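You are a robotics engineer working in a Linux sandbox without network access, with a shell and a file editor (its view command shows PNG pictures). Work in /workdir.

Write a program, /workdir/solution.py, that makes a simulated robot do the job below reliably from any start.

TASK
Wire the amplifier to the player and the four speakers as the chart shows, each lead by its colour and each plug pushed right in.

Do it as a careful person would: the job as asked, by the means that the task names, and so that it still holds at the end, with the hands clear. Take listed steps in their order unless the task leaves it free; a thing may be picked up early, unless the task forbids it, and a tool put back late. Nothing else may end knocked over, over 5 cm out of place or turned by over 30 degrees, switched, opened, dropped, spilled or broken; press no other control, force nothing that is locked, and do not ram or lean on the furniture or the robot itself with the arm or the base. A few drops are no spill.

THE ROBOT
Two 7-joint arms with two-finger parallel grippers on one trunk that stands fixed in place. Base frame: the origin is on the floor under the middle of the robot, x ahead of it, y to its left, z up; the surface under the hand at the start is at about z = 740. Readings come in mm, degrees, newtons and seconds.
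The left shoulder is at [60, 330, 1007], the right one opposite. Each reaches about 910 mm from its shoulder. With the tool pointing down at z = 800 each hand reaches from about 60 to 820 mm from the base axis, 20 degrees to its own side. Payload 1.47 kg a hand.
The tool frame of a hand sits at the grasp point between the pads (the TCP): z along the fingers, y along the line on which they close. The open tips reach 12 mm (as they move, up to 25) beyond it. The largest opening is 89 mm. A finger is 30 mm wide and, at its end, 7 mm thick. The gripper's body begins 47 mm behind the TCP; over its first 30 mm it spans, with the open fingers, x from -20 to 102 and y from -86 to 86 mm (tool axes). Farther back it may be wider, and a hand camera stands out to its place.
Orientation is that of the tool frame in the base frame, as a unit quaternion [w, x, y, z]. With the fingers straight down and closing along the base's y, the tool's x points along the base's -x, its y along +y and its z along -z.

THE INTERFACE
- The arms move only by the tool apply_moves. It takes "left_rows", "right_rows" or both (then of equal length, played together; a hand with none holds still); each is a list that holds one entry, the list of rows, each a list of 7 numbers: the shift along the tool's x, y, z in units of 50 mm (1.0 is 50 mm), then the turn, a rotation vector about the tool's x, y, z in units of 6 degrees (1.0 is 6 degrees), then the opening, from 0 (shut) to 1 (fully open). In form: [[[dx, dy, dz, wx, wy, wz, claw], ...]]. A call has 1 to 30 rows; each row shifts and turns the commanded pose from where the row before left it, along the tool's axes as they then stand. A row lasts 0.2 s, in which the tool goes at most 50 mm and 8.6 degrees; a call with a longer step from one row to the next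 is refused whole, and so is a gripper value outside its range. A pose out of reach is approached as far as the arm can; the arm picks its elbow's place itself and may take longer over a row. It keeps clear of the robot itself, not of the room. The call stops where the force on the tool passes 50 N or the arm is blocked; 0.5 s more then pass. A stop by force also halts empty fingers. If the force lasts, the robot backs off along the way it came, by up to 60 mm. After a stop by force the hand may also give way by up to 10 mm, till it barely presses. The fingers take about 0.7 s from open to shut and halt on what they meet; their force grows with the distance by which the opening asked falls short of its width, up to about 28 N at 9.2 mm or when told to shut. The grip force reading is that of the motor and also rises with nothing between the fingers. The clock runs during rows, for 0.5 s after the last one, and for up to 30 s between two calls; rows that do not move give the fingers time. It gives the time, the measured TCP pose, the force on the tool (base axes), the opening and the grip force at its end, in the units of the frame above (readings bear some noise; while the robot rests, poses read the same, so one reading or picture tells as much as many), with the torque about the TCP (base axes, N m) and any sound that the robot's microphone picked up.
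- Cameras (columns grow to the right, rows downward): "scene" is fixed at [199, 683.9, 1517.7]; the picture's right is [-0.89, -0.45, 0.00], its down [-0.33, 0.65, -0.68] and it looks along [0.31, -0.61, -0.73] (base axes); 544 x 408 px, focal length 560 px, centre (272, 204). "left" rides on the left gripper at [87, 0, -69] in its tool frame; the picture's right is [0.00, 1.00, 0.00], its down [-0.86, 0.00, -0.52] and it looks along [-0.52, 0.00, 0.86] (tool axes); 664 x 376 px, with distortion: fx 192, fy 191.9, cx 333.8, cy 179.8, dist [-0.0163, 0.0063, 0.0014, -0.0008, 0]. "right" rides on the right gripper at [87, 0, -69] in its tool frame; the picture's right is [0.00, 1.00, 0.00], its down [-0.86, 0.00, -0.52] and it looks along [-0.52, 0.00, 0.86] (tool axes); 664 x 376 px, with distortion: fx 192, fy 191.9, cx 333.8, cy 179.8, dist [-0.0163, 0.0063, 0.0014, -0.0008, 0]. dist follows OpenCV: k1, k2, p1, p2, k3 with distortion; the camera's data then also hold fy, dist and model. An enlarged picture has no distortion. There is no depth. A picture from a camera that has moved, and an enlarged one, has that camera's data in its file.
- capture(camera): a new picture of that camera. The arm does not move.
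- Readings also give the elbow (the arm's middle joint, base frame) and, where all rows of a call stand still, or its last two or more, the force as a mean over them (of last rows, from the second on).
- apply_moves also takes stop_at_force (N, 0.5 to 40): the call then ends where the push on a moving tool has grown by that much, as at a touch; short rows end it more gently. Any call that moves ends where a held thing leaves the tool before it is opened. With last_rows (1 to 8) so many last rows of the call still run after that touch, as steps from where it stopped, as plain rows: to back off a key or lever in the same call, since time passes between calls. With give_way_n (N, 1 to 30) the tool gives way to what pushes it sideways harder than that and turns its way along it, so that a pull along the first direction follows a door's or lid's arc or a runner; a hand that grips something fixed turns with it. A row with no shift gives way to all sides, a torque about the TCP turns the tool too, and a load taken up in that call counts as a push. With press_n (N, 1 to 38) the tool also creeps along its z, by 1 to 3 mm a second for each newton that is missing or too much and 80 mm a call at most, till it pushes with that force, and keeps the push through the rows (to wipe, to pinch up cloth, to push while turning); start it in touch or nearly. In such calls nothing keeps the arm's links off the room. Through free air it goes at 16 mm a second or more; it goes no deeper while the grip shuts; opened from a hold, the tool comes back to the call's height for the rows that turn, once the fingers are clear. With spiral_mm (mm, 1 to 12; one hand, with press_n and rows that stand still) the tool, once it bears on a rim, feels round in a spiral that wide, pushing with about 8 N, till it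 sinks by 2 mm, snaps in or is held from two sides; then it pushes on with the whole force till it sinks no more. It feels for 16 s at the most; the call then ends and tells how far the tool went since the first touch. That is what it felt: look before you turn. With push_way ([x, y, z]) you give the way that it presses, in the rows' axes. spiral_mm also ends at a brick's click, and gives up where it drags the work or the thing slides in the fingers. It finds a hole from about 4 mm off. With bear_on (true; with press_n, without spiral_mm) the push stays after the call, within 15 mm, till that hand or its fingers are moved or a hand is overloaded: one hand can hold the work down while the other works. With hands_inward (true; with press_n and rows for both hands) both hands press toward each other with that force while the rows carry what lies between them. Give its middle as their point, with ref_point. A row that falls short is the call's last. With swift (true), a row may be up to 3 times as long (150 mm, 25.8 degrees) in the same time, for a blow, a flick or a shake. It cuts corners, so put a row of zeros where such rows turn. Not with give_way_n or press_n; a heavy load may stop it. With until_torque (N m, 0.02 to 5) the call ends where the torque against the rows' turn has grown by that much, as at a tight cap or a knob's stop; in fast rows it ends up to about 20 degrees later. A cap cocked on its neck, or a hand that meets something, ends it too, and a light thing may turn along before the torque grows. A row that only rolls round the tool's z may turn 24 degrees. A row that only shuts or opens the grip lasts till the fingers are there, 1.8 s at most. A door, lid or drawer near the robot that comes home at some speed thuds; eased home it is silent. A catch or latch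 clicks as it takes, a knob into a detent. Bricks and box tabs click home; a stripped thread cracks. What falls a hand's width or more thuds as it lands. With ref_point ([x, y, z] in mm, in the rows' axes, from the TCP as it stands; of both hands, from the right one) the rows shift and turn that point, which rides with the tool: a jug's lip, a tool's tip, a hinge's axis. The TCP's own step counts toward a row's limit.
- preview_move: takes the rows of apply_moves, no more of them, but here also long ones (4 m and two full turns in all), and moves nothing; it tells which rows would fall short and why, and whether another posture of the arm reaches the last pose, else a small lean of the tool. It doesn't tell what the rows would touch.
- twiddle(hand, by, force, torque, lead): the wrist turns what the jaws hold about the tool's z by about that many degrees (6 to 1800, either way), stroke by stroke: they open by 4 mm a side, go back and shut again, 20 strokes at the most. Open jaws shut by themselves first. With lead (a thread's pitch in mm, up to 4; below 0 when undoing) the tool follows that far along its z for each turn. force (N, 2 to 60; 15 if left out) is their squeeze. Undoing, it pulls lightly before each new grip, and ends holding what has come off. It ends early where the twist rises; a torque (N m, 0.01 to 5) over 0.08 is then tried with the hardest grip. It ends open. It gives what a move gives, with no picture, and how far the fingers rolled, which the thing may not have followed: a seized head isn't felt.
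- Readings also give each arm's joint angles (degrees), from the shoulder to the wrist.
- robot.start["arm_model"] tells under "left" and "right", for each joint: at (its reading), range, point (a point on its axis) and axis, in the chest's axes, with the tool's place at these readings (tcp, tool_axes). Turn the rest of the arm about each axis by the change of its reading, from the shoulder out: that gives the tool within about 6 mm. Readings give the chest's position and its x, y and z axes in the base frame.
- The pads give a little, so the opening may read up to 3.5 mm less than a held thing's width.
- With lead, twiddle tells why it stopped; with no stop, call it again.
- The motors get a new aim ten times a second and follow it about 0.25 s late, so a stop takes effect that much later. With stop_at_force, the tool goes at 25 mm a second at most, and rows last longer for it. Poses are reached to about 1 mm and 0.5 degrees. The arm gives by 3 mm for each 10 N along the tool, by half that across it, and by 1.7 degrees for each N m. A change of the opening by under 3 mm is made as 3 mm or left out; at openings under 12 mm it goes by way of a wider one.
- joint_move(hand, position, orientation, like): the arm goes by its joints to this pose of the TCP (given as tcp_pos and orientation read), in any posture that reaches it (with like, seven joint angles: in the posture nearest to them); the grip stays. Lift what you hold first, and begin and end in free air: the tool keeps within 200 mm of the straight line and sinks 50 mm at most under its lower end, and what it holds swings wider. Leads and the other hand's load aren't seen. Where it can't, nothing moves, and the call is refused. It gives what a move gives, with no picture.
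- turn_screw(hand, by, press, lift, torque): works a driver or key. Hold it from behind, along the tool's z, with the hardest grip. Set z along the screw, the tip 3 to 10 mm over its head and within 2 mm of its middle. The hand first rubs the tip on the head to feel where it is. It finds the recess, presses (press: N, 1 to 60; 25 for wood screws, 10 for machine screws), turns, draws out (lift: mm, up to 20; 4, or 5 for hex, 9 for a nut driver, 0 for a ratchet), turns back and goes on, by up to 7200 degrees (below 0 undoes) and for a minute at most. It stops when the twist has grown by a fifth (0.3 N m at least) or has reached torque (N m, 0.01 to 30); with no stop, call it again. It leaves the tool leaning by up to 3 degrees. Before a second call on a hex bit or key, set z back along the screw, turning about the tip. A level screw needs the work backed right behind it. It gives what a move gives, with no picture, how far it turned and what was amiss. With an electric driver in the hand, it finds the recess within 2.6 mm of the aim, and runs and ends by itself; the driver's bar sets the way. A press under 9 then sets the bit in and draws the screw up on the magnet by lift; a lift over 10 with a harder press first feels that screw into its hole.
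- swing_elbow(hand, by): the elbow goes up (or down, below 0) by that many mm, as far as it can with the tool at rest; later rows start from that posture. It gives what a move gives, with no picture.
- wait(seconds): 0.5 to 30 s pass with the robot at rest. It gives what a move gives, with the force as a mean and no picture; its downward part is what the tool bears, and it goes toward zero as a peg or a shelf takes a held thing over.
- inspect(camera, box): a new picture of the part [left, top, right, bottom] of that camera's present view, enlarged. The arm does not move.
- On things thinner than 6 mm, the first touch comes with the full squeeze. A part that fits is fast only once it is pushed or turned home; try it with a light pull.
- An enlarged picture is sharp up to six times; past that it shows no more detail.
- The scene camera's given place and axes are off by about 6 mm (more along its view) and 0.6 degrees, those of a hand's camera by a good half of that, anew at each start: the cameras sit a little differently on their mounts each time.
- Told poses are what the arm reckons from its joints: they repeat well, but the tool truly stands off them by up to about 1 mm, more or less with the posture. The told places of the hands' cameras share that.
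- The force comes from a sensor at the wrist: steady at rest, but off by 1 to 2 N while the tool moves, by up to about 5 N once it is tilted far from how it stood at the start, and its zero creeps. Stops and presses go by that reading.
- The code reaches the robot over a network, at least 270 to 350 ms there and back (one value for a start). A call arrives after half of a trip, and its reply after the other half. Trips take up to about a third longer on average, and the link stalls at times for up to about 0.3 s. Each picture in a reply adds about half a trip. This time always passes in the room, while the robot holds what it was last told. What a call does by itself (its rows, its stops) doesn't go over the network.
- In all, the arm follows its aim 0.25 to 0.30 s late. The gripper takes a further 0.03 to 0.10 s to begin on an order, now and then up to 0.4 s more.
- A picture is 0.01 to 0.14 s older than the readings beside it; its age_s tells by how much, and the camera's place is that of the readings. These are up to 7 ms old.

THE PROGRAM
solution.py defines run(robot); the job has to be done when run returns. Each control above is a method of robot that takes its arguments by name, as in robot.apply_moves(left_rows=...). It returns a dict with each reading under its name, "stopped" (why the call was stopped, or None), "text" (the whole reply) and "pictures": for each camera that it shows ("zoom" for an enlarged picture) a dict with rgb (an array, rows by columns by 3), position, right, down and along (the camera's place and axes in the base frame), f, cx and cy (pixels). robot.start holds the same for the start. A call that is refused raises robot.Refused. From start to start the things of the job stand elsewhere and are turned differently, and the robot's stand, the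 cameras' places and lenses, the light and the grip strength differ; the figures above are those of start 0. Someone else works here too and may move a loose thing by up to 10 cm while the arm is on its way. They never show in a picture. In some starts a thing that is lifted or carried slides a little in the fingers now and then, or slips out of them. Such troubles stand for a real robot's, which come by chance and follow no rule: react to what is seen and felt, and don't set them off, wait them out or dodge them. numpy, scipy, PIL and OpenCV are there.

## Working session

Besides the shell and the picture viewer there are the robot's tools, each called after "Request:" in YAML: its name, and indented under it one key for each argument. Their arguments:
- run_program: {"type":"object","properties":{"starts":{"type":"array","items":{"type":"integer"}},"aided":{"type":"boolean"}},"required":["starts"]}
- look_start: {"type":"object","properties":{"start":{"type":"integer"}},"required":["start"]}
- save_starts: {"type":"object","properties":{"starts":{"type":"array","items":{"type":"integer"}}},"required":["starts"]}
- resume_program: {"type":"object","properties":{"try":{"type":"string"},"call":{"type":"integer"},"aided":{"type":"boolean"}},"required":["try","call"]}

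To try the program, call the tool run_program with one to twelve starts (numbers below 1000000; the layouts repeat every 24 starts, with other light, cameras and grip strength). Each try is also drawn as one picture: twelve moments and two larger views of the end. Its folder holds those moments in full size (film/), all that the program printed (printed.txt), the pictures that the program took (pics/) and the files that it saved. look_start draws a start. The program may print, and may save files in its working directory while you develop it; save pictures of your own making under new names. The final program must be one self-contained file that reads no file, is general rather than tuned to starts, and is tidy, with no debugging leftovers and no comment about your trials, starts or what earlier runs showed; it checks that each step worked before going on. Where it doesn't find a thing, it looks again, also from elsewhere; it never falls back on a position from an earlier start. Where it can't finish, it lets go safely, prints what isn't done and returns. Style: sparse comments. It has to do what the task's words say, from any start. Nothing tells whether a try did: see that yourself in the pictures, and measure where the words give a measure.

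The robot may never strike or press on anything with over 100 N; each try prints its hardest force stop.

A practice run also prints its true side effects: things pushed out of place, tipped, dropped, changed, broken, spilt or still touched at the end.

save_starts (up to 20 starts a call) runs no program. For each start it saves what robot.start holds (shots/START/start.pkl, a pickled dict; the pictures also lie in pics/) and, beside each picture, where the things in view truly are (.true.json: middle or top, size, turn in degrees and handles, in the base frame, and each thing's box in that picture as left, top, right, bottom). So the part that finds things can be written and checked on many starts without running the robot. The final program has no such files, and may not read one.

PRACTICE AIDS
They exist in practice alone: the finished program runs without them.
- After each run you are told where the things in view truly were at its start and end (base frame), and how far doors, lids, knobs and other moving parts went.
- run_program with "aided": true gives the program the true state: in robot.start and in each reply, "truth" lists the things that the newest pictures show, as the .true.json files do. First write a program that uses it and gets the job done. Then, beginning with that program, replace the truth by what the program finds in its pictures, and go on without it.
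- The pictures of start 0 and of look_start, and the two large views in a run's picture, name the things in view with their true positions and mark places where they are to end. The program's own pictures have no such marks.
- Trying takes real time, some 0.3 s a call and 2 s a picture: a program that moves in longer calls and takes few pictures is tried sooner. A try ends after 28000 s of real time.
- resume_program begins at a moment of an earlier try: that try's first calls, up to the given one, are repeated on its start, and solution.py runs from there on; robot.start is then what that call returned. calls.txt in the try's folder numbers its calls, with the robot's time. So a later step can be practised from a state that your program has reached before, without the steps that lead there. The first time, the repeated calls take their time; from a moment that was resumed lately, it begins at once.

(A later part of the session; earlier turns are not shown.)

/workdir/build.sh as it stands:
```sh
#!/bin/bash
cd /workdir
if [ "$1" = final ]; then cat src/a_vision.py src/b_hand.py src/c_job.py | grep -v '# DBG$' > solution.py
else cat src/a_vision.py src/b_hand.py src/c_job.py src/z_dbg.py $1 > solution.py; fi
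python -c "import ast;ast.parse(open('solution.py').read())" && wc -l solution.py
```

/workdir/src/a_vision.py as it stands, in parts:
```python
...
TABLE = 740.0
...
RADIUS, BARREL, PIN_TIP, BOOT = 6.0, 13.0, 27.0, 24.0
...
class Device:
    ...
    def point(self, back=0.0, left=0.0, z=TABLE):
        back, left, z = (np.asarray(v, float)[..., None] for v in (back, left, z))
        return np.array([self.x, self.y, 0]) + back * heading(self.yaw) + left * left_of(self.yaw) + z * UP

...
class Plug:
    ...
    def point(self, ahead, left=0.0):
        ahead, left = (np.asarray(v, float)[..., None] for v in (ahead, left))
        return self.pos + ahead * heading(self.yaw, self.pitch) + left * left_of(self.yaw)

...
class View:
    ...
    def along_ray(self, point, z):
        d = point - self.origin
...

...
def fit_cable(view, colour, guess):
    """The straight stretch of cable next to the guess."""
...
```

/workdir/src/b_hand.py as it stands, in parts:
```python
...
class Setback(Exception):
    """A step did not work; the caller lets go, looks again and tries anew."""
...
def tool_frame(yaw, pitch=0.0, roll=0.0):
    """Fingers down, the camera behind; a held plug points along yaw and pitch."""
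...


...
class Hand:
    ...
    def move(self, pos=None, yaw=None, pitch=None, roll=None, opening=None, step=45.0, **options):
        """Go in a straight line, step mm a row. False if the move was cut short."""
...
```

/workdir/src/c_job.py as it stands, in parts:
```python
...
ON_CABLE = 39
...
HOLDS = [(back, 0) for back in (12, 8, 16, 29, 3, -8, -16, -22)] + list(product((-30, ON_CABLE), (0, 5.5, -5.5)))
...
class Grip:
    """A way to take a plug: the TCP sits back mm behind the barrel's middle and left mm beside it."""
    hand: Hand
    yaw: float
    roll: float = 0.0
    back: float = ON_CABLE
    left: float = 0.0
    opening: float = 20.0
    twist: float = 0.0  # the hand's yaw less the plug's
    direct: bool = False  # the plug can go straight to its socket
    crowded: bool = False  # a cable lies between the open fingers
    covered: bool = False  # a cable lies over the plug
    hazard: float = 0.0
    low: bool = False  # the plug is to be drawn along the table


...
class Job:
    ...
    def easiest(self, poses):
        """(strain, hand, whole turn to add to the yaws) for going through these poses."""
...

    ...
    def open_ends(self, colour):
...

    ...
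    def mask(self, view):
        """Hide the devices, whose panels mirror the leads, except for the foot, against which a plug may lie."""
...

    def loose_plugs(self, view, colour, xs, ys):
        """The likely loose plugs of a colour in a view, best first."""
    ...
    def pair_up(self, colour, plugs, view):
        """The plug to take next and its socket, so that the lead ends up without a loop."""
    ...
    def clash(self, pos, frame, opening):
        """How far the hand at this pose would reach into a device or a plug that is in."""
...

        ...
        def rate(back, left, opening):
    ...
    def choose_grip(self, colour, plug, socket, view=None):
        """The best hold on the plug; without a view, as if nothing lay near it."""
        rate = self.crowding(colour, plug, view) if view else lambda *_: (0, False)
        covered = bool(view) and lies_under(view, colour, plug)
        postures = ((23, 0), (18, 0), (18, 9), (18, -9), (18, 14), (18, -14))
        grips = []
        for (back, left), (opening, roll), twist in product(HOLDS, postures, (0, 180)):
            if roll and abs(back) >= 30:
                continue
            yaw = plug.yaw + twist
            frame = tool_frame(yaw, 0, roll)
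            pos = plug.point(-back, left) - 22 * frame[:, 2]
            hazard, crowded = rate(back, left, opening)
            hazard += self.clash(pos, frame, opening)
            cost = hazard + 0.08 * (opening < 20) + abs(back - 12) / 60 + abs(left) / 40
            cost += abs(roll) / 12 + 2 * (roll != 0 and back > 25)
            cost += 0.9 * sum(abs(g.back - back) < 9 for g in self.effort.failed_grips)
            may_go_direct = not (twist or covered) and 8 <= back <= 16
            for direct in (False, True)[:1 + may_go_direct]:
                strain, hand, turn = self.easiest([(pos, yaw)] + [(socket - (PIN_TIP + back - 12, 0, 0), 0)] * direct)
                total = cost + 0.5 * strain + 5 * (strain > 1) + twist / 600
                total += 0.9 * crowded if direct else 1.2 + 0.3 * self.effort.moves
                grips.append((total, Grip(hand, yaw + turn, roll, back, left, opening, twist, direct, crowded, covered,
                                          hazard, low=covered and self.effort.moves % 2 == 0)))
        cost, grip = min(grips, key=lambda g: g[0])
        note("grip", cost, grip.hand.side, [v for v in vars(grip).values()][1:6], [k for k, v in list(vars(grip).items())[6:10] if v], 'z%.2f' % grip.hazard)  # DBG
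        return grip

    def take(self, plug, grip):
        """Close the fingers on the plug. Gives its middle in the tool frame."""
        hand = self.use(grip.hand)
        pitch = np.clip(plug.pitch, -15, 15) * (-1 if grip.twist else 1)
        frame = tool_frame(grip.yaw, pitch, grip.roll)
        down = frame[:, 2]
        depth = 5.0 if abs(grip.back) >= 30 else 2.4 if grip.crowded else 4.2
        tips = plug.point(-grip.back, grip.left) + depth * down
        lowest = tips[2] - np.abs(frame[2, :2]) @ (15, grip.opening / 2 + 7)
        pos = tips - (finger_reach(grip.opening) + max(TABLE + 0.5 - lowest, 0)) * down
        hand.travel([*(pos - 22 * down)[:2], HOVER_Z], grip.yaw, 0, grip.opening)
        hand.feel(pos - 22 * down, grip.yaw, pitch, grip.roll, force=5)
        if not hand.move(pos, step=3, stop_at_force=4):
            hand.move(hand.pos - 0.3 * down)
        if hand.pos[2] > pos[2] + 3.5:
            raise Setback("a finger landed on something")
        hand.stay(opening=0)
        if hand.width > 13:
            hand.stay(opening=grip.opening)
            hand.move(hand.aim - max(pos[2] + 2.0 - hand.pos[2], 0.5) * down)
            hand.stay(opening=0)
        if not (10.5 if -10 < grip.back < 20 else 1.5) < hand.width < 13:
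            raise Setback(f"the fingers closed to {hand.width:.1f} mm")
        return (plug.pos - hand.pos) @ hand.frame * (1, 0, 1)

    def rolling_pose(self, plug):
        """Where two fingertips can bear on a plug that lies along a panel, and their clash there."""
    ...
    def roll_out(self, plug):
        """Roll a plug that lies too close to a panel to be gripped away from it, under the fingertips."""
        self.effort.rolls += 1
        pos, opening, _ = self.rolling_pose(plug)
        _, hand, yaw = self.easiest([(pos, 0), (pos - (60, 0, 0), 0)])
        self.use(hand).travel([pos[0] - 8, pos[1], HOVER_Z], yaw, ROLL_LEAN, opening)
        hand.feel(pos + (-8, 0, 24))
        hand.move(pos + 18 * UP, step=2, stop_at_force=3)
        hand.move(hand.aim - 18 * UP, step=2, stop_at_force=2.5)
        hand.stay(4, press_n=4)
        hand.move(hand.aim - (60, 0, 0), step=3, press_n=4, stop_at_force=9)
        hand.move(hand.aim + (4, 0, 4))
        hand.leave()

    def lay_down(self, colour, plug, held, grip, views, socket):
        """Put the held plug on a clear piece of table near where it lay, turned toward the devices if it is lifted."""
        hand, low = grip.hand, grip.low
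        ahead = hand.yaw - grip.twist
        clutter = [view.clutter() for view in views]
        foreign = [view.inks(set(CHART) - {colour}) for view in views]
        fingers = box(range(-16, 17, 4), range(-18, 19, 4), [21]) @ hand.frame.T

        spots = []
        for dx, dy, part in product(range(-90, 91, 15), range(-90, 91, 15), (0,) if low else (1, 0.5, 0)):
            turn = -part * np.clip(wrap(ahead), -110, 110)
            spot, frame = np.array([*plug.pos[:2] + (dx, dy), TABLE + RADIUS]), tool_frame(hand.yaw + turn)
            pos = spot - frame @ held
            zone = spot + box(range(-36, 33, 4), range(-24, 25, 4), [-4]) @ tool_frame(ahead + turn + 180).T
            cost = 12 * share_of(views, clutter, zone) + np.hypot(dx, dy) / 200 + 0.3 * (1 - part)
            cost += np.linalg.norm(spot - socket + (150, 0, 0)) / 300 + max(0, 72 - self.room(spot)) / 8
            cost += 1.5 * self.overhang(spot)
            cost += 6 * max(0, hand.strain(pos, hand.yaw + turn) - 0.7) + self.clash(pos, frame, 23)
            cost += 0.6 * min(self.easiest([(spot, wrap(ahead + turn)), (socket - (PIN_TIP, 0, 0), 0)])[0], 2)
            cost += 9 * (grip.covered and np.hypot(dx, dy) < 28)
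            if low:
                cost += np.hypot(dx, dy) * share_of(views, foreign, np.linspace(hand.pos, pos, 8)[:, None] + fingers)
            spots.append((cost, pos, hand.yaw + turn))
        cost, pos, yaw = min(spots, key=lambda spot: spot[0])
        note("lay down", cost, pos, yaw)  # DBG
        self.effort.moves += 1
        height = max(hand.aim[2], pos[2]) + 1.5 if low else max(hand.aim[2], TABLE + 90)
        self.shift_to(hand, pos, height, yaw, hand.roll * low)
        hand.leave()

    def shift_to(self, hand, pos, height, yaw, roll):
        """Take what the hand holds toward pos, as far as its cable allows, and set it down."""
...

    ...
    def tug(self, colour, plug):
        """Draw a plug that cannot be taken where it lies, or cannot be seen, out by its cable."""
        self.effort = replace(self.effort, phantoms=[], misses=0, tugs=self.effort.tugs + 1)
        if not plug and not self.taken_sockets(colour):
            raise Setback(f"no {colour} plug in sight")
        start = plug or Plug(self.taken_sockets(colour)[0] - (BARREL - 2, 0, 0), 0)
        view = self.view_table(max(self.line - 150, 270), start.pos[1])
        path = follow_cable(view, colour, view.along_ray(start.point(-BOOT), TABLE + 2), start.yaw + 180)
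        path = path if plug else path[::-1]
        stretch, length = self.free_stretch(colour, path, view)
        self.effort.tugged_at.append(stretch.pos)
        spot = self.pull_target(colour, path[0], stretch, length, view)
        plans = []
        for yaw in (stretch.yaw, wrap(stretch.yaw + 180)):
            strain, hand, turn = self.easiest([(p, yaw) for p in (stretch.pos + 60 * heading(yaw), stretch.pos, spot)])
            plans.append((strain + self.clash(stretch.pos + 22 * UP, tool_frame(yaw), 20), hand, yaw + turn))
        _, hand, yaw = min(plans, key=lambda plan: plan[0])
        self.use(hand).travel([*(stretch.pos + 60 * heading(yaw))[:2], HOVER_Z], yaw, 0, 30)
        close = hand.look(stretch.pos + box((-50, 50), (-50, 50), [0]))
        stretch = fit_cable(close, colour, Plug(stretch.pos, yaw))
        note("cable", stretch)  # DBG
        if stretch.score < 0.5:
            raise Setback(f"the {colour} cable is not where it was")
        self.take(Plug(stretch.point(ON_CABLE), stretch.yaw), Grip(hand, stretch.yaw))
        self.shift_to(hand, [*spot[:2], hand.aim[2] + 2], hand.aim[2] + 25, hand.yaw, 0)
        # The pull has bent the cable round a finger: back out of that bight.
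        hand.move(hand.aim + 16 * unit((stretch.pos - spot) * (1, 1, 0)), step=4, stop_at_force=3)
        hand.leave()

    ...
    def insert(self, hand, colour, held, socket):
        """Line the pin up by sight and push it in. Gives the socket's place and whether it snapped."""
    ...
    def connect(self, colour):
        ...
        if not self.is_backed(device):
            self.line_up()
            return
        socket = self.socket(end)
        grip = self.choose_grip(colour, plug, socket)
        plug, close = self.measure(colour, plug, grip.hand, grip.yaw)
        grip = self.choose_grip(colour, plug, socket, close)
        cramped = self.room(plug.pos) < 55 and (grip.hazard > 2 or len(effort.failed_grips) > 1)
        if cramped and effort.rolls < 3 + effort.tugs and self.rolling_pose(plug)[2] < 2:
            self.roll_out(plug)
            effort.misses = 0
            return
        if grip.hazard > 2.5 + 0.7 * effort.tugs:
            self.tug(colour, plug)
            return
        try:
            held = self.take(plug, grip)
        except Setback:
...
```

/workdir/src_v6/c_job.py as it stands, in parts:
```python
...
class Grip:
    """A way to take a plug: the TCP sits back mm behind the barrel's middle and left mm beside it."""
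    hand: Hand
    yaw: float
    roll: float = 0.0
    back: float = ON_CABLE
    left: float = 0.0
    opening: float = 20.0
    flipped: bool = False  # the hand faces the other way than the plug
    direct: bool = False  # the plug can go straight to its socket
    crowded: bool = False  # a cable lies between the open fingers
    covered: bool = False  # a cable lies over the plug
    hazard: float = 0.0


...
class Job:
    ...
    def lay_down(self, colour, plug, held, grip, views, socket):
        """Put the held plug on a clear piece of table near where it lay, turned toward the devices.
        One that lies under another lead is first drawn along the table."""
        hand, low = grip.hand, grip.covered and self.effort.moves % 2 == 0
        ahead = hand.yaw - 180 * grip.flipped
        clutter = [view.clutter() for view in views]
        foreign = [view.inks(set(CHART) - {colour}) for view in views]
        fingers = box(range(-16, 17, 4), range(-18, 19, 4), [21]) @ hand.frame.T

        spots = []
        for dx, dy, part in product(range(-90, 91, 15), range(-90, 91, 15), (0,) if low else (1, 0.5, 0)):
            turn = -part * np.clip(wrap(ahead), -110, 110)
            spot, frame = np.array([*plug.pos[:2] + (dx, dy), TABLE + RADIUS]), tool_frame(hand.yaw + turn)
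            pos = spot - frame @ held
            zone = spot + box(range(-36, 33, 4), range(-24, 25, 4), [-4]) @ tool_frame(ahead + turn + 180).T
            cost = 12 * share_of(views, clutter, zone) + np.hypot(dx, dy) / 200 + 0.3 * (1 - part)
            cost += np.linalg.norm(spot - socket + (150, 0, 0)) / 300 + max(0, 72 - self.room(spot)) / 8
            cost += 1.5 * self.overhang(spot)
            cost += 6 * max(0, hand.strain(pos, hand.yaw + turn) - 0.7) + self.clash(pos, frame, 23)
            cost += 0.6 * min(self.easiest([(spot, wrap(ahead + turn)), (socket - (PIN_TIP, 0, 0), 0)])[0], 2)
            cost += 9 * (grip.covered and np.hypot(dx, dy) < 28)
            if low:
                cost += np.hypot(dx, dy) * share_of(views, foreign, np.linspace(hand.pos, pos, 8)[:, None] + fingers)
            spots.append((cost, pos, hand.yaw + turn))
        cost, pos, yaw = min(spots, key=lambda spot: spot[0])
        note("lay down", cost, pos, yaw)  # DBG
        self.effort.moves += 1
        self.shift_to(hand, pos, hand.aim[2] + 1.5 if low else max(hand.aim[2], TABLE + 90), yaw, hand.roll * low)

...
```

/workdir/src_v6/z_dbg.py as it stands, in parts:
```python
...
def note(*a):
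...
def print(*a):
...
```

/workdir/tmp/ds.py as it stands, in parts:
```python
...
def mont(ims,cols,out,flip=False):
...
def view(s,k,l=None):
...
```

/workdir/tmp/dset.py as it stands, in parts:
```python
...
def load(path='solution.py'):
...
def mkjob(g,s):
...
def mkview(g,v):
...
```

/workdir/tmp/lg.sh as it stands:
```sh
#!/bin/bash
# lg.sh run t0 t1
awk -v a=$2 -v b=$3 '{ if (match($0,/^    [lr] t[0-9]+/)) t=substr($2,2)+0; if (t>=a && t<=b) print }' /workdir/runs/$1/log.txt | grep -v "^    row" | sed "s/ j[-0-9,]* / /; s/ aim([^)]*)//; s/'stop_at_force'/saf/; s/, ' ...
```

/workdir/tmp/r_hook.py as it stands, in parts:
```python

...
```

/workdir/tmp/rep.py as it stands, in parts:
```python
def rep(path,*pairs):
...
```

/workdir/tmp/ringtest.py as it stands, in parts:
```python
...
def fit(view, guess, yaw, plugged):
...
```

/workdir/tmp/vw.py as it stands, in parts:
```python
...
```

```bash
cd /workdir; tmp/lg.sh 031_start108 0 999 200 | tail -22; python tmp/vw.py 031_start108 1 2 3
```

```text
    l t246 n7 yaw341/-26/0 at(334.9,189.4,905.2) F(-0.10,-0.30,-0.80) T(0.05,0.03,-0.05) w88.9  
[245] calibrated left ((0.94,-1.71,2.59),(0,0,-0.22),(1.03,0.99,0.98),0.46)
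    l t248 n4 yaw341/0/0 at(335.5,190.1,950.0) F(0.00,-0.50,0.30) T(0.06,0.01,0.00) w88.9  
    l t254 n0 yaw-0/-0/-0 at(360.6,138.9,969.8) F(-0.10,-0.20,0.00) T(0.02,-0.01,0.00) w88.9 JM 
    l t256 n3 yaw0/10/0 at(455.4,138.6,878.1) F(-0.20,-0.20,0.40) T(0.00,-0.01,0.03) w35.7  
    l t260 n18 yaw0/10/0 at(456.3,138.3,790.4) F(0.30,-0.20,0.30) T(0.00,0.06,0.03) w35.7 {saf: 3.5} 
    l t262 n5 yaw0/10/0 at(464.0,138.2,784.7) F(0.30,-0.10,0.40) T(0.00,0.06,0.03) w35.7 {saf: 3} 
    l t264 n9 yaw0/10/0 at(464.3,137.8,774.7) F(-0.10,-0.60,0.70) T(0.03,0.01,0.04) w35.7 {saf: 2.5} ["stopped in row 7 (left hand): FORCE
    l t266 n4 yaw-0/10/0 at(465.3,138.0,774.7) F(-0.10,0.60,4.8) T(-0.02,0.04,0.03) w36.1 {'press_n': 4} 
    l t270 n20 yaw0/10/0 at(405.2,137.5,770.8) F(0.80,-0.80,4.8) T(0.02,-0.06,0.02) w36.1 {'press_n': 4, saf: 9} 
    l t272 n1 yaw0/10/-0 at(408.0,138.1,772.7) F(-0.20,-0.20,0.50) T(0.01,0.00,0.02) w35.7  
    l t277 n22 yaw0/10/-0 at(409.4,138.4,878.6) F(0.00,-0.10,0.20) T(-0.01,0.02,0.02) w35.7 {saf: 2.5} 
    view 1
    l t279 n1 yaw0/10/-0 at(409.3,138.2,878.3) F(0.00,-0.10,0.00) T(-0.01,0.02,0.02) w88.9  
    view 2
[278] stirred 0.00
    l t281 n3 yaw0/-10/0 at(367.8,185.7,960.4) F(-0.30,0.10,0.10) T(-0.04,-0.04,-0.01) w88.9  
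    view 3
[280] search red (((388.5,123.0),126.0,1.02),((422.5,137.0),94.0,1.00))
[280] (((388.5,123.0,746.0),126.0,0.00,1.02),((422.5,137.0,746.0),94.0,0.00,1.00))
```

```bash
cd /workdir && ./build.sh tmp/r_hook.py
```

```text
1635 solution.py
```

Request:
resume_program:
  try: "027_start110"
  call: 562

```text
start 110: the program ran to its end; ended at 2043 s after 399 calls; force stops 0; side effects: none; picture: runs/032_start110/film.png
truly, at the start (base frame, mm): white audio lead middle [319.0, 192.0, 745.0]; white jack plug middle [348.0, 94.0, 746.0], turned -172.0 degrees; white jack plug middle [304.0, 94.0, 746.0], turned -164.0 degrees; red audio lead middle [397.0, -46.0, 744.0]; red jack plug middle [430.0, 46.0, 746.0], turned 163.0 degrees; red jack plug middle [396.0, 56.0, 746.0], turned 163.0 degrees; green audio lead middle [300.0, 196.0, 744.0]; green jack plug middle [265.0, 102.0, 746.0], turned -34.0 degrees; green jack plug middle [233.0, 125.0, 746.0], turned -30.0 degrees; blue audio lead middle [434.0, 255.0, 743.0]; blue jack plug middle [419.0, 156.0, 746.0], turned 152.0 degrees; blue jack plug middle [387.0, 173.0, 746.0], turned -28.0 degrees; yellow audio lead middle [391.0, -173.0, 742.0]; yellow jack plug middle [364.0, -64.0, 746.0], turned 22.0 degrees; yellow jack plug middle [331.0, -78.0, 746.0], turned -157.0 degrees; purple audio lead middle [279.0, -111.0, 742.0]
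truly, at the end (base frame, mm): white audio lead middle [421.0, 99.0, 791.0]; white jack plug middle [474.0, 159.0, 785.0], turned -90.0 degrees; white jack plug middle [474.0, -30.0, 785.0], turned -91.0 degrees; red audio lead middle [404.0, 4.0, 771.0]; red jack plug middle [474.0, 117.0, 785.0], turned -89.0 degrees; red jack plug middle [474.0, -75.0, 785.0], turned -90.0 degrees; green audio lead middle [420.0, 282.0, 790.0]; green jack plug middle [473.0, 403.0, 785.0], turned 93.0 degrees; green jack plug middle [465.0, 230.0, 751.0], turned -47.0 degrees; blue audio lead middle [386.0, 260.0, 763.0]; blue jack plug middle [474.0, 332.0, 785.0], turned -132.0 degrees; blue jack plug middle [474.0, 201.0, 784.0], turned -95.0 degrees; yellow audio lead middle [395.0, -47.0, 766.0]; yellow jack plug middle [474.0, -181.0, 785.0], turned 88.0 degrees; yellow jack plug middle [473.0, 75.0, 785.0], turned -89.0 degrees; purple audio lead middle [279.0, -112.0, 742.0]
```

```bash
cd /workdir; python tmp/sm.py '032_*' -f | cut -c1-260; grep -h "stirred" runs/032_start110/log.txt | tr '\n' ' '
```

```text
== 032_start110
   cal0.66 cal0.35 R(F,0.00) R(F,0.00) R(F,0.00) R(F,0.20) R(F,1.00) R(F,0.20) R(F,0.20) R(F,0.20) R(F,None) R(F,0.00) R(F,None) R(F,None) push:PLA
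  [1393] green SSS v23 ((477.4,252.1,751.1),72.8,-24.1,0.57) g9.2 l (72.8,0,39,5.5,18) (crowded) z7.33 push:FL
  [1479] green S v32 ((467.9,235.1,749.6),45.4,-23.6,0.65) g5.8 l (45.4,0,39,5.5,18) () z3.94
  [1530] green S v40 ((468.0,238.7,747.0),47.7,-14.4,0.72) g7.8 l (47.7,0,39,5.5,18) (crowded) z5.95 push:FL
  [1602] green S v49 ((467.0,234.7,748.9),45.1,-19.6,0.66) g6.2 l (45.1,-9,16,0,18) (direct) z5.27 TUG4.3/90.0 pull(-0.61,(303.5,308.1,742.0)) !!the green cable is not where it was(v51) R(F,None)
  [1642] green S v60 ((467.3,234.8,749.0),45.0,-20.0,0.67) g6.1 l (45.0,-9,16,0,18) (direct) z5.16 <CAUGHT(409.7,242.7,811.9)(0.90,-0.30,-0.90)>
  [1690] green S v68 ((466.0,229.9,749.5),38.1,-22.8,0.63) g6.0 l (38.1,0,39,-5.5,23) (crowded) z4.17 TUG2.15/115.0 pull(-0.50,(280.3,318.1,742.0)) !!the green cable is not where it was(v70) R(F,None)
  [1722] green S v79 ((465.9,230.0,749.6),37.6,-23.0,0.65) g7.9 l (37.6,-9,8,0,18) (direct) z7.04
  [1767] green S v87 ((465.8,231.4,749.5),39.7,-21.2,0.64) g7.7 l (39.7,-9,12,0,18) (direct) z6.86 TUG2.09/125.0 pull(-0.49,(271.3,324.0,742.0)) !!the green cable is not where it was(v89) push:FL R(F,None)
  [1830] green S v99 ((465.8,231.7,748.8),39.5,-21.0,0.69) g7.2 l (39.5,-9,12,0,18) (direct) z6.37 <CAUGHT(409.9,247.6,818.5)(0.80,-0.40,-1.10)>
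  [1878] green S v107 ((465.0,225.3,751.2),32.2,-25.8,0.64) g3.7 l (32.2,0,39,-5.5,23) (crowded) z1.91 !!the left hand was held up(v107) R(F,None)
  [1915] green S v118 ((465.2,226.5,750.9),33.8,-25.1,0.62) g5.5 l (33.8,0,39,-5.5,23) (crowded) z2.77 !!the left hand was held up(v118) R(F,None)
  [1950] green S TUG3.0/75.0 pull(-0.61,(327.5,318.0,742.0)) !!the green cable is not where it was(v128) R(F,None)
  [1971] green S v137 ((465.1,226.6,750.8),34.0,-25.5,0.63) g6.8 l (34.0,0,39,-5.5,23) (crowded) z3.21 !!the left hand was held up(v137) R(F,None)
  [2009] green S v148 ((465.1,226.9,750.7),33.9,-24.8,0.64) g6.5 l (33.9,0,39,-5.5,23) (crowded) z2.92 !!the left hand was held up(v148) R(F,None) END [2042] 9
   attempts 14 lay 0
[1445] stirred 0.00 [1523] stirred 0.16 [1571] stirred 0.00 [1683] stirred 0.00 [1761] stirred 0.15 [1871] stirred 0.11 [1902] stirred 0.00 [1936] stirred 0.00 [1995] stirred 2.26 [2031] stirred 0.00 
```

```bash
cd /workdir && tmp/lg.sh 032_start110 1420 1445 200 | tail -12; tmp/lg.sh 032_start110 1883 1900 200 | tail -7;  python tmp/vw.py 032_start110 23 32 50 51 107 105
```

```text
    l t1421 n3 yaw0/10/0 at(453.7,253.3,877.2) F(-0.20,0.10,0.50) T(0.02,-0.02,-0.02) w20.1  
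    l t1426 n18 yaw0/10/0 at(454.6,252.4,791.8) F(-0.30,-0.50,0.60) T(0.08,-0.03,0.00) w20.1 {saf: 3.5} 
    l t1428 n6 yaw0/10/0 at(462.4,252.9,786.0) F(-0.20,-0.60,0.90) T(0.09,0.00,0.00) w20.1 {saf: 3} 
    l t1430 n9 yaw0/10/0 at(462.5,252.9,777.2) F(-0.40,-0.20,1.20) T(0.02,-0.04,-0.03) w20.1 {saf: 2.5} ["stopped in row 7 (left hand): FORCE
    l t1432 n4 yaw0/10/0 at(462.8,252.2,775.6) F(-0.70,-0.90,2.30) T(0.03,-0.02,-0.02) w20.1 {'press_n': 4} 
    l t1437 n20 yaw-0/10/0 at(408.5,252.7,767.6) F(-0.10,-0.20,2.30) T(0.07,0.06,0.02) w20.1 {'press_n': 4, saf: 9} ["stopped in row 20 (left hand): FORCE
    l t1438 n1 yaw0/10/-0 at(412.3,252.7,772.1) F(0.10,-0.60,0.60) T(0.09,0.01,-0.01) w20.1  
    l t1443 n22 yaw0/10/-0 at(413.3,252.2,877.3) F(0.00,-0.60,0.40) T(0.10,0.01,-0.01) w20.1 {saf: 2.5} 
    view 24
[1888] measure green (470.0,227.8,746.0) (464.0,225.8,746.0) ((465.0,225.3,751.2),32.2,-25.8,0.64)
[1888] grip 3.7 left (32.2,0,39,-5.5,23) (crowded) z1.91
    l t1893 n2 yaw32/0/0 at(448.6,206.6,877.4) F(-0.20,-0.30,0.50) T(0.05,-0.03,-0.04) w23.7  
    l t1897 n14 yaw32/-15/0 at(448.9,206.5,817.3) F(-0.30,-0.70,1.60) T(0.06,-0.03,-0.05) w23.7 {saf: 5} ["stopped in row 14 (left hand): FORCE
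!! Setback: the left hand was held up
    l t1900 n13 yaw32/-13/-0 at(448.2,206.4,877.8) F(0.00,-0.30,0.80) T(0.07,-0.03,-0.05) w23.7 {saf: 2.5} 
    view 108
```

View /workdir/tmp/m0.png

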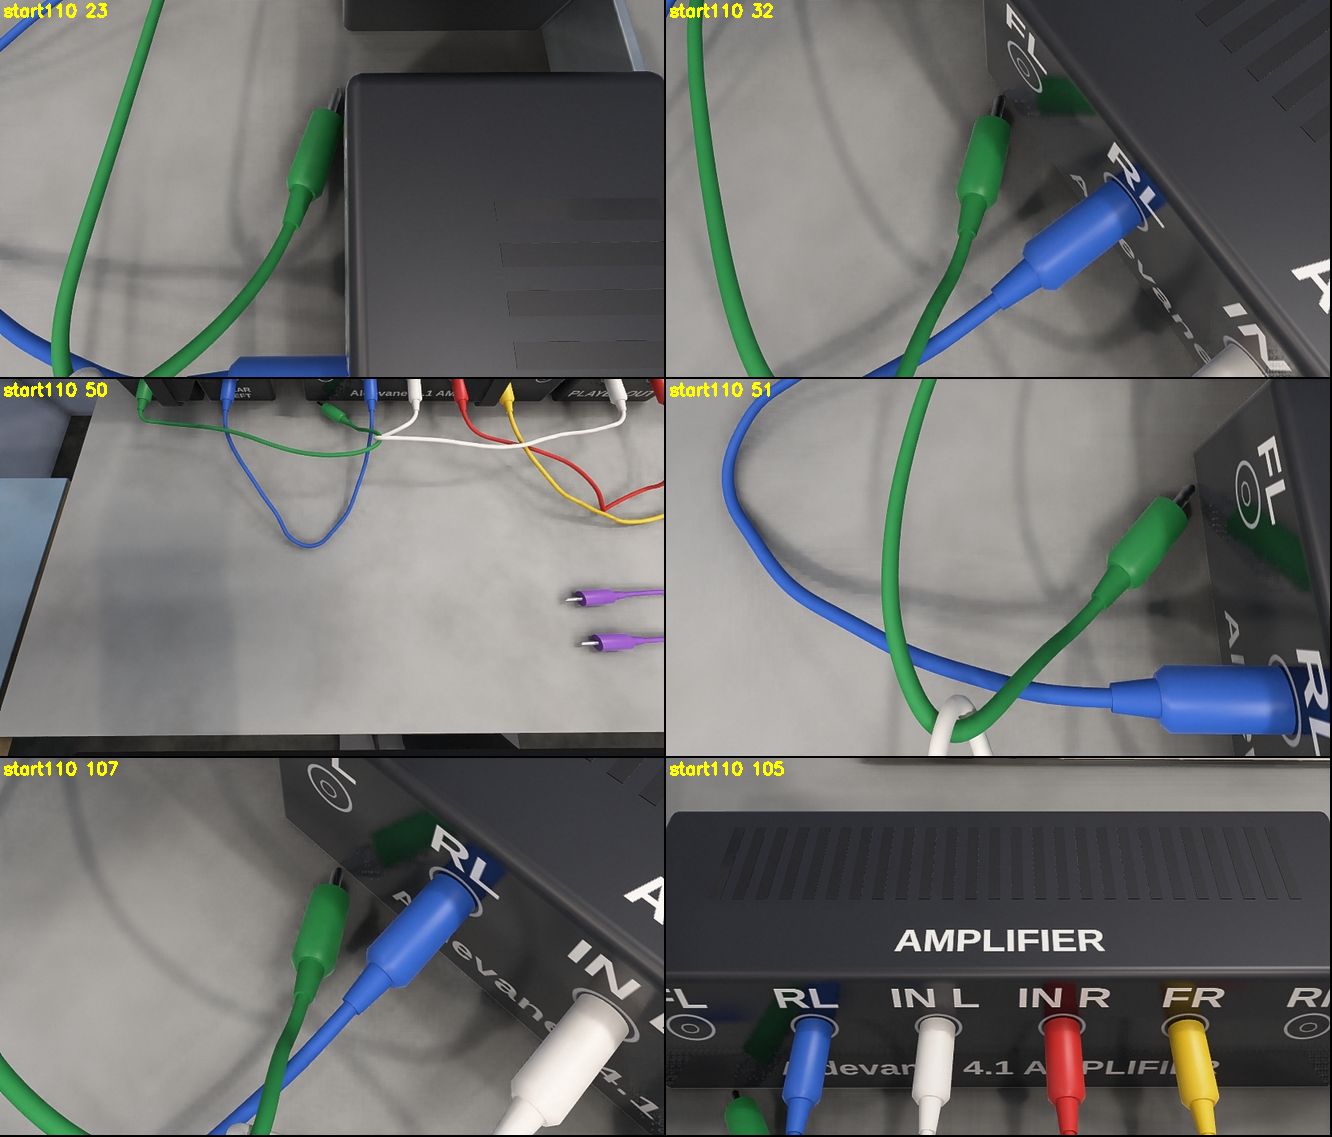

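```bash
cd /workdir && python - <<'E'
import sys; sys.path.insert(0,'tmp')
from rep import rep
rep('src/c_job.py',
'''    yaw: float
    roll: float = 0.0
''','''    yaw: float
    pitch: float = 0.0
    roll: float = 0.0
''',
'''    twist: float = 0.0  # the hand's yaw less the plug's
''','''    flipped: bool = False  # the hand faces the other way than the plug
''',
'''    hazard: float = 0.0
    low: bool = False  # the plug is to be drawn along the table
''','''    hazard: float = 0.0
''',
('        for (back, left), (opening, roll), twist in product(','        cost, grip = min(grips'),
'''        slope = np.clip(plug.pitch, -15, 15)
        for (back, left), (opening, roll), flipped, tilt in product(HOLDS, postures, (False, True), {slope, 0}):
            if roll and abs(back) >= 30:
                continue
            yaw, pitch = plug.yaw + 180 * flipped, -tilt if flipped else tilt
            frame = tool_frame(yaw, pitch, roll)
            pos = plug.point(-back, left) - 22 * frame[:, 2]
            hazard, crowded = rate(back, left, opening)
            hazard += self.clash(pos, frame, opening)
            cost = hazard + 0.08 * (opening < 20) + abs(back - 12) / 60 + abs(left) / 40
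            cost += abs(roll) / 12 + 2 * (roll != 0 and back > 25) + 0.3 * flipped + 0.3 * (tilt != slope)
            cost += 0.9 * sum(abs(g.back - back) < 9 for g in self.effort.failed_grips)
            may_go_direct = not (flipped or covered) and tilt == slope and 8 <= back <= 16
            for direct in (False, True)[:1 + may_go_direct]:
                strain, hand, turn = self.easiest([(pos, yaw)] + [(socket - (PIN_TIP + back - 12, 0, 0), 0)] * direct)
                total = cost + 0.5 * strain + 5 * (strain > 1)
                total += 0.9 * crowded if direct else 1.2 + 0.3 * self.effort.moves
                grips.append((total, Grip(hand, yaw + turn, pitch, roll, back, left, opening,
                                          flipped, direct, crowded, covered, hazard)))
''',
'[v for v in vars(grip).values()][1:6], [k for k, v in list(vars(grip).items())[6:10] if v]','[v for v in vars(grip).values()][1:7], [k for k, v in list(vars(grip).items())[7:11] if v]',
'''        pitch = np.clip(plug.pitch, -15, 15) * (-1 if grip.twist else 1)
        frame = tool_frame(grip.yaw, pitch, grip.roll)
''','''        frame = tool_frame(grip.yaw, grip.pitch, grip.roll)
''',
'grip.yaw, pitch, grip.roll, force=5)','grip.yaw, grip.pitch, grip.roll, force=5)',
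'''        """Put the held plug on a clear piece of table near where it lay, turned toward the devices if it is lifted."""
        hand, low = grip.hand, grip.low
        ahead = hand.yaw - grip.twist
''','''        """Put the held plug on a clear piece of table near where it lay, turned toward the devices.
        One that lies under another lead is first drawn along the table."""
        hand, low = grip.hand, grip.covered and self.effort.moves % 2 == 0
        ahead = hand.yaw - 180 * grip.flipped
''',
'''        hand.move(hand.aim - (60, 0, 0), step=3, press_n=4, stop_at_force=9)
''','''        hand.move(hand.aim - (55, 0, 0), step=3, press_n=4, stop_at_force=7)
''',
'''        if cramped and effort.rolls < 3 + effort.tugs and self.rolling_pose(plug)[2] < 2:
''','''        rolls = abs(plug.pitch) < 13 and abs(abs(plug.yaw) - 90) < 55 and effort.rolls < 3 + effort.tugs
        if cramped and rolls and self.rolling_pose(plug)[2] < 2:
''',
('''        stretch = fit_cable(close, colour, Plug(stretch.pos, yaw))''','''        # The pull has bent'''),
'''        fits = [fit_cable(close, colour, Plug(view.along_ray(stretch.pos, TABLE + z), yaw)) for z in range(2, 50, 9)]
        stretch = max(fits, key=lambda fit: fit.score - (fit.pos[2] - TABLE) / 200)
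        note("cable", stretch)  # DBG
        if stretch.score < 0.5:
            raise Setback(f"the {colour} cable is not where it was")
        stretch.pos[2] = max(stretch.pos[2] - 15, TABLE + 2)
        self.take(Plug(stretch.point(ON_CABLE), stretch.yaw), Grip(hand, stretch.yaw))
        self.shift_to(hand, [*spot[:2], TABLE + 27], hand.aim[2] + 25, hand.yaw, 0)
''')
E
./build.sh tmp/r_hook.py; cat tmp/mkset.py | head -50
```

```text
1639 solution.py
import sys; sys.path[:0]=['tmp','src']
from gtest import *
import glob, os
def walk(run):
    V=vw.views(run,700)
    class R: start=pickle.load(open('shots/%d/start.pkl'%(int(run.split('start')[1])%24),'rb')); Refused=KeyError
    job=g['Job'](R); D=g['Device']
    L=open('runs/%s/log.txt'%run).read().split('\n')
    for i,l in enumerate(L):
        w=l.split()
        if len(w)>1 and w[1]=='survey':
            for m in re.finditer(r'([A-Z]+)\(([^)]*)\)',l): x,y,a,q=eval(m.group(2)); job.devices[m.group(1)]=D(m.group(1),x,y,a)
        if len(w)>1 and w[1]=='pushed': job.backed_at[w[2]]=float(w[3]); job.devices[w[2]].x=float(w[3]); job.devices[w[2]].yaw=0
        if len(w)>1 and w[1]=='locate' and w[3]!='None': job.devices[w[2]]=D(w[2],*eval(w[3]))
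        if len(w)>1 and w[1]=='RESULT' and w[5]!='None':
            a,b=w[3][1:-1].split(','); job.seated.add((w[2],(a,float(b))))
        if l.startswith('    view') and int(w[1]) in V:
            yield job,V,int(w[1]),L,i
if __name__=='__main__':
    S=[];M=[]
    for d in sorted(glob.glob('runs/02[046]_*')):
        run=os.path.basename(d)
        for job,V,n,L,i in walk(run):
            st=dict(run=run,n=n,devices={k:vars(v).copy() for k,v in job.devices.items()},backed=dict(job.backed_at),seated=set(job.seated))
            nx=L[i+1].split()
            if len(nx)>2 and nx[1]=='search': S.append(dict(st,colour=nx[2],v=V[n]))
            if len(nx)>2 and nx[1]=='measure':
                out=[l for l in L[i+2:i+16] if ' held ' in l or 'Setback' in l or ' stretch ' in l][:1]
                M.append(dict(st,colour=nx[2],v=[V[n-1],V[n]],line=L[i+1],out=out))
    pickle.dump((S,M),open('tmp/SET.pkl','wb')); print(len(S),len(M))
```

```bash
cd /workdir && cat > tmp/cr.py <<'E'
from dset import *
import glob
g=load()
S,M=pickle.load(open('tmp/SET.pkl','rb'))
seen=set(); n=0; ims=[]; k=0
for s in S:
    job=mkjob(g,s); c=s['colour']
    if len(job.open_ends(c))<2 or (s['run'],c) in seen or not job.seated: continue
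    seen.add((s['run'],c)); n+=1
    v=job.mask(mkview(g,s['v']))
    if g['crosses'](v,c,{a for a,_ in job.seated}):
        k+=1
        ps=job.loose_plugs(v,c,np.arange(150.,job.line+35),np.arange(v.origin[1]-300,v.origin[1]+300))[:2]
        if len(ps)<2: continue
        p,e=job.pair_up(c,ps,v); first=max(ps,key=lambda p:p.pos[0])
        if p is not first:
            im=np.uint8(v.rgb)[::-1,::-1].copy(); cv2.putText(im,s['run'][4:]+' '+c,(3,20),0,.7,(255,255,0),2); ims.append(cv2.resize(im,None,fx=.5,fy=.5,interpolation=cv2.INTER_AREA))
print(n,k,len(ims)); mont(ims[:20],4,'tmp/m0.png')
E
python tmp/cr.py
```

```text
Traceback (most recent call last):
  File "/workdir/tmp/cr.py", line 4, in <module>
    S,M=pickle.load(open('tmp/SET.pkl','rb'))
                    ~~~~^^^^^^^^^^^^^^^^^^^^
FileNotFoundError: [Errno 2] No such file or directory: 'tmp/SET.pkl'
```

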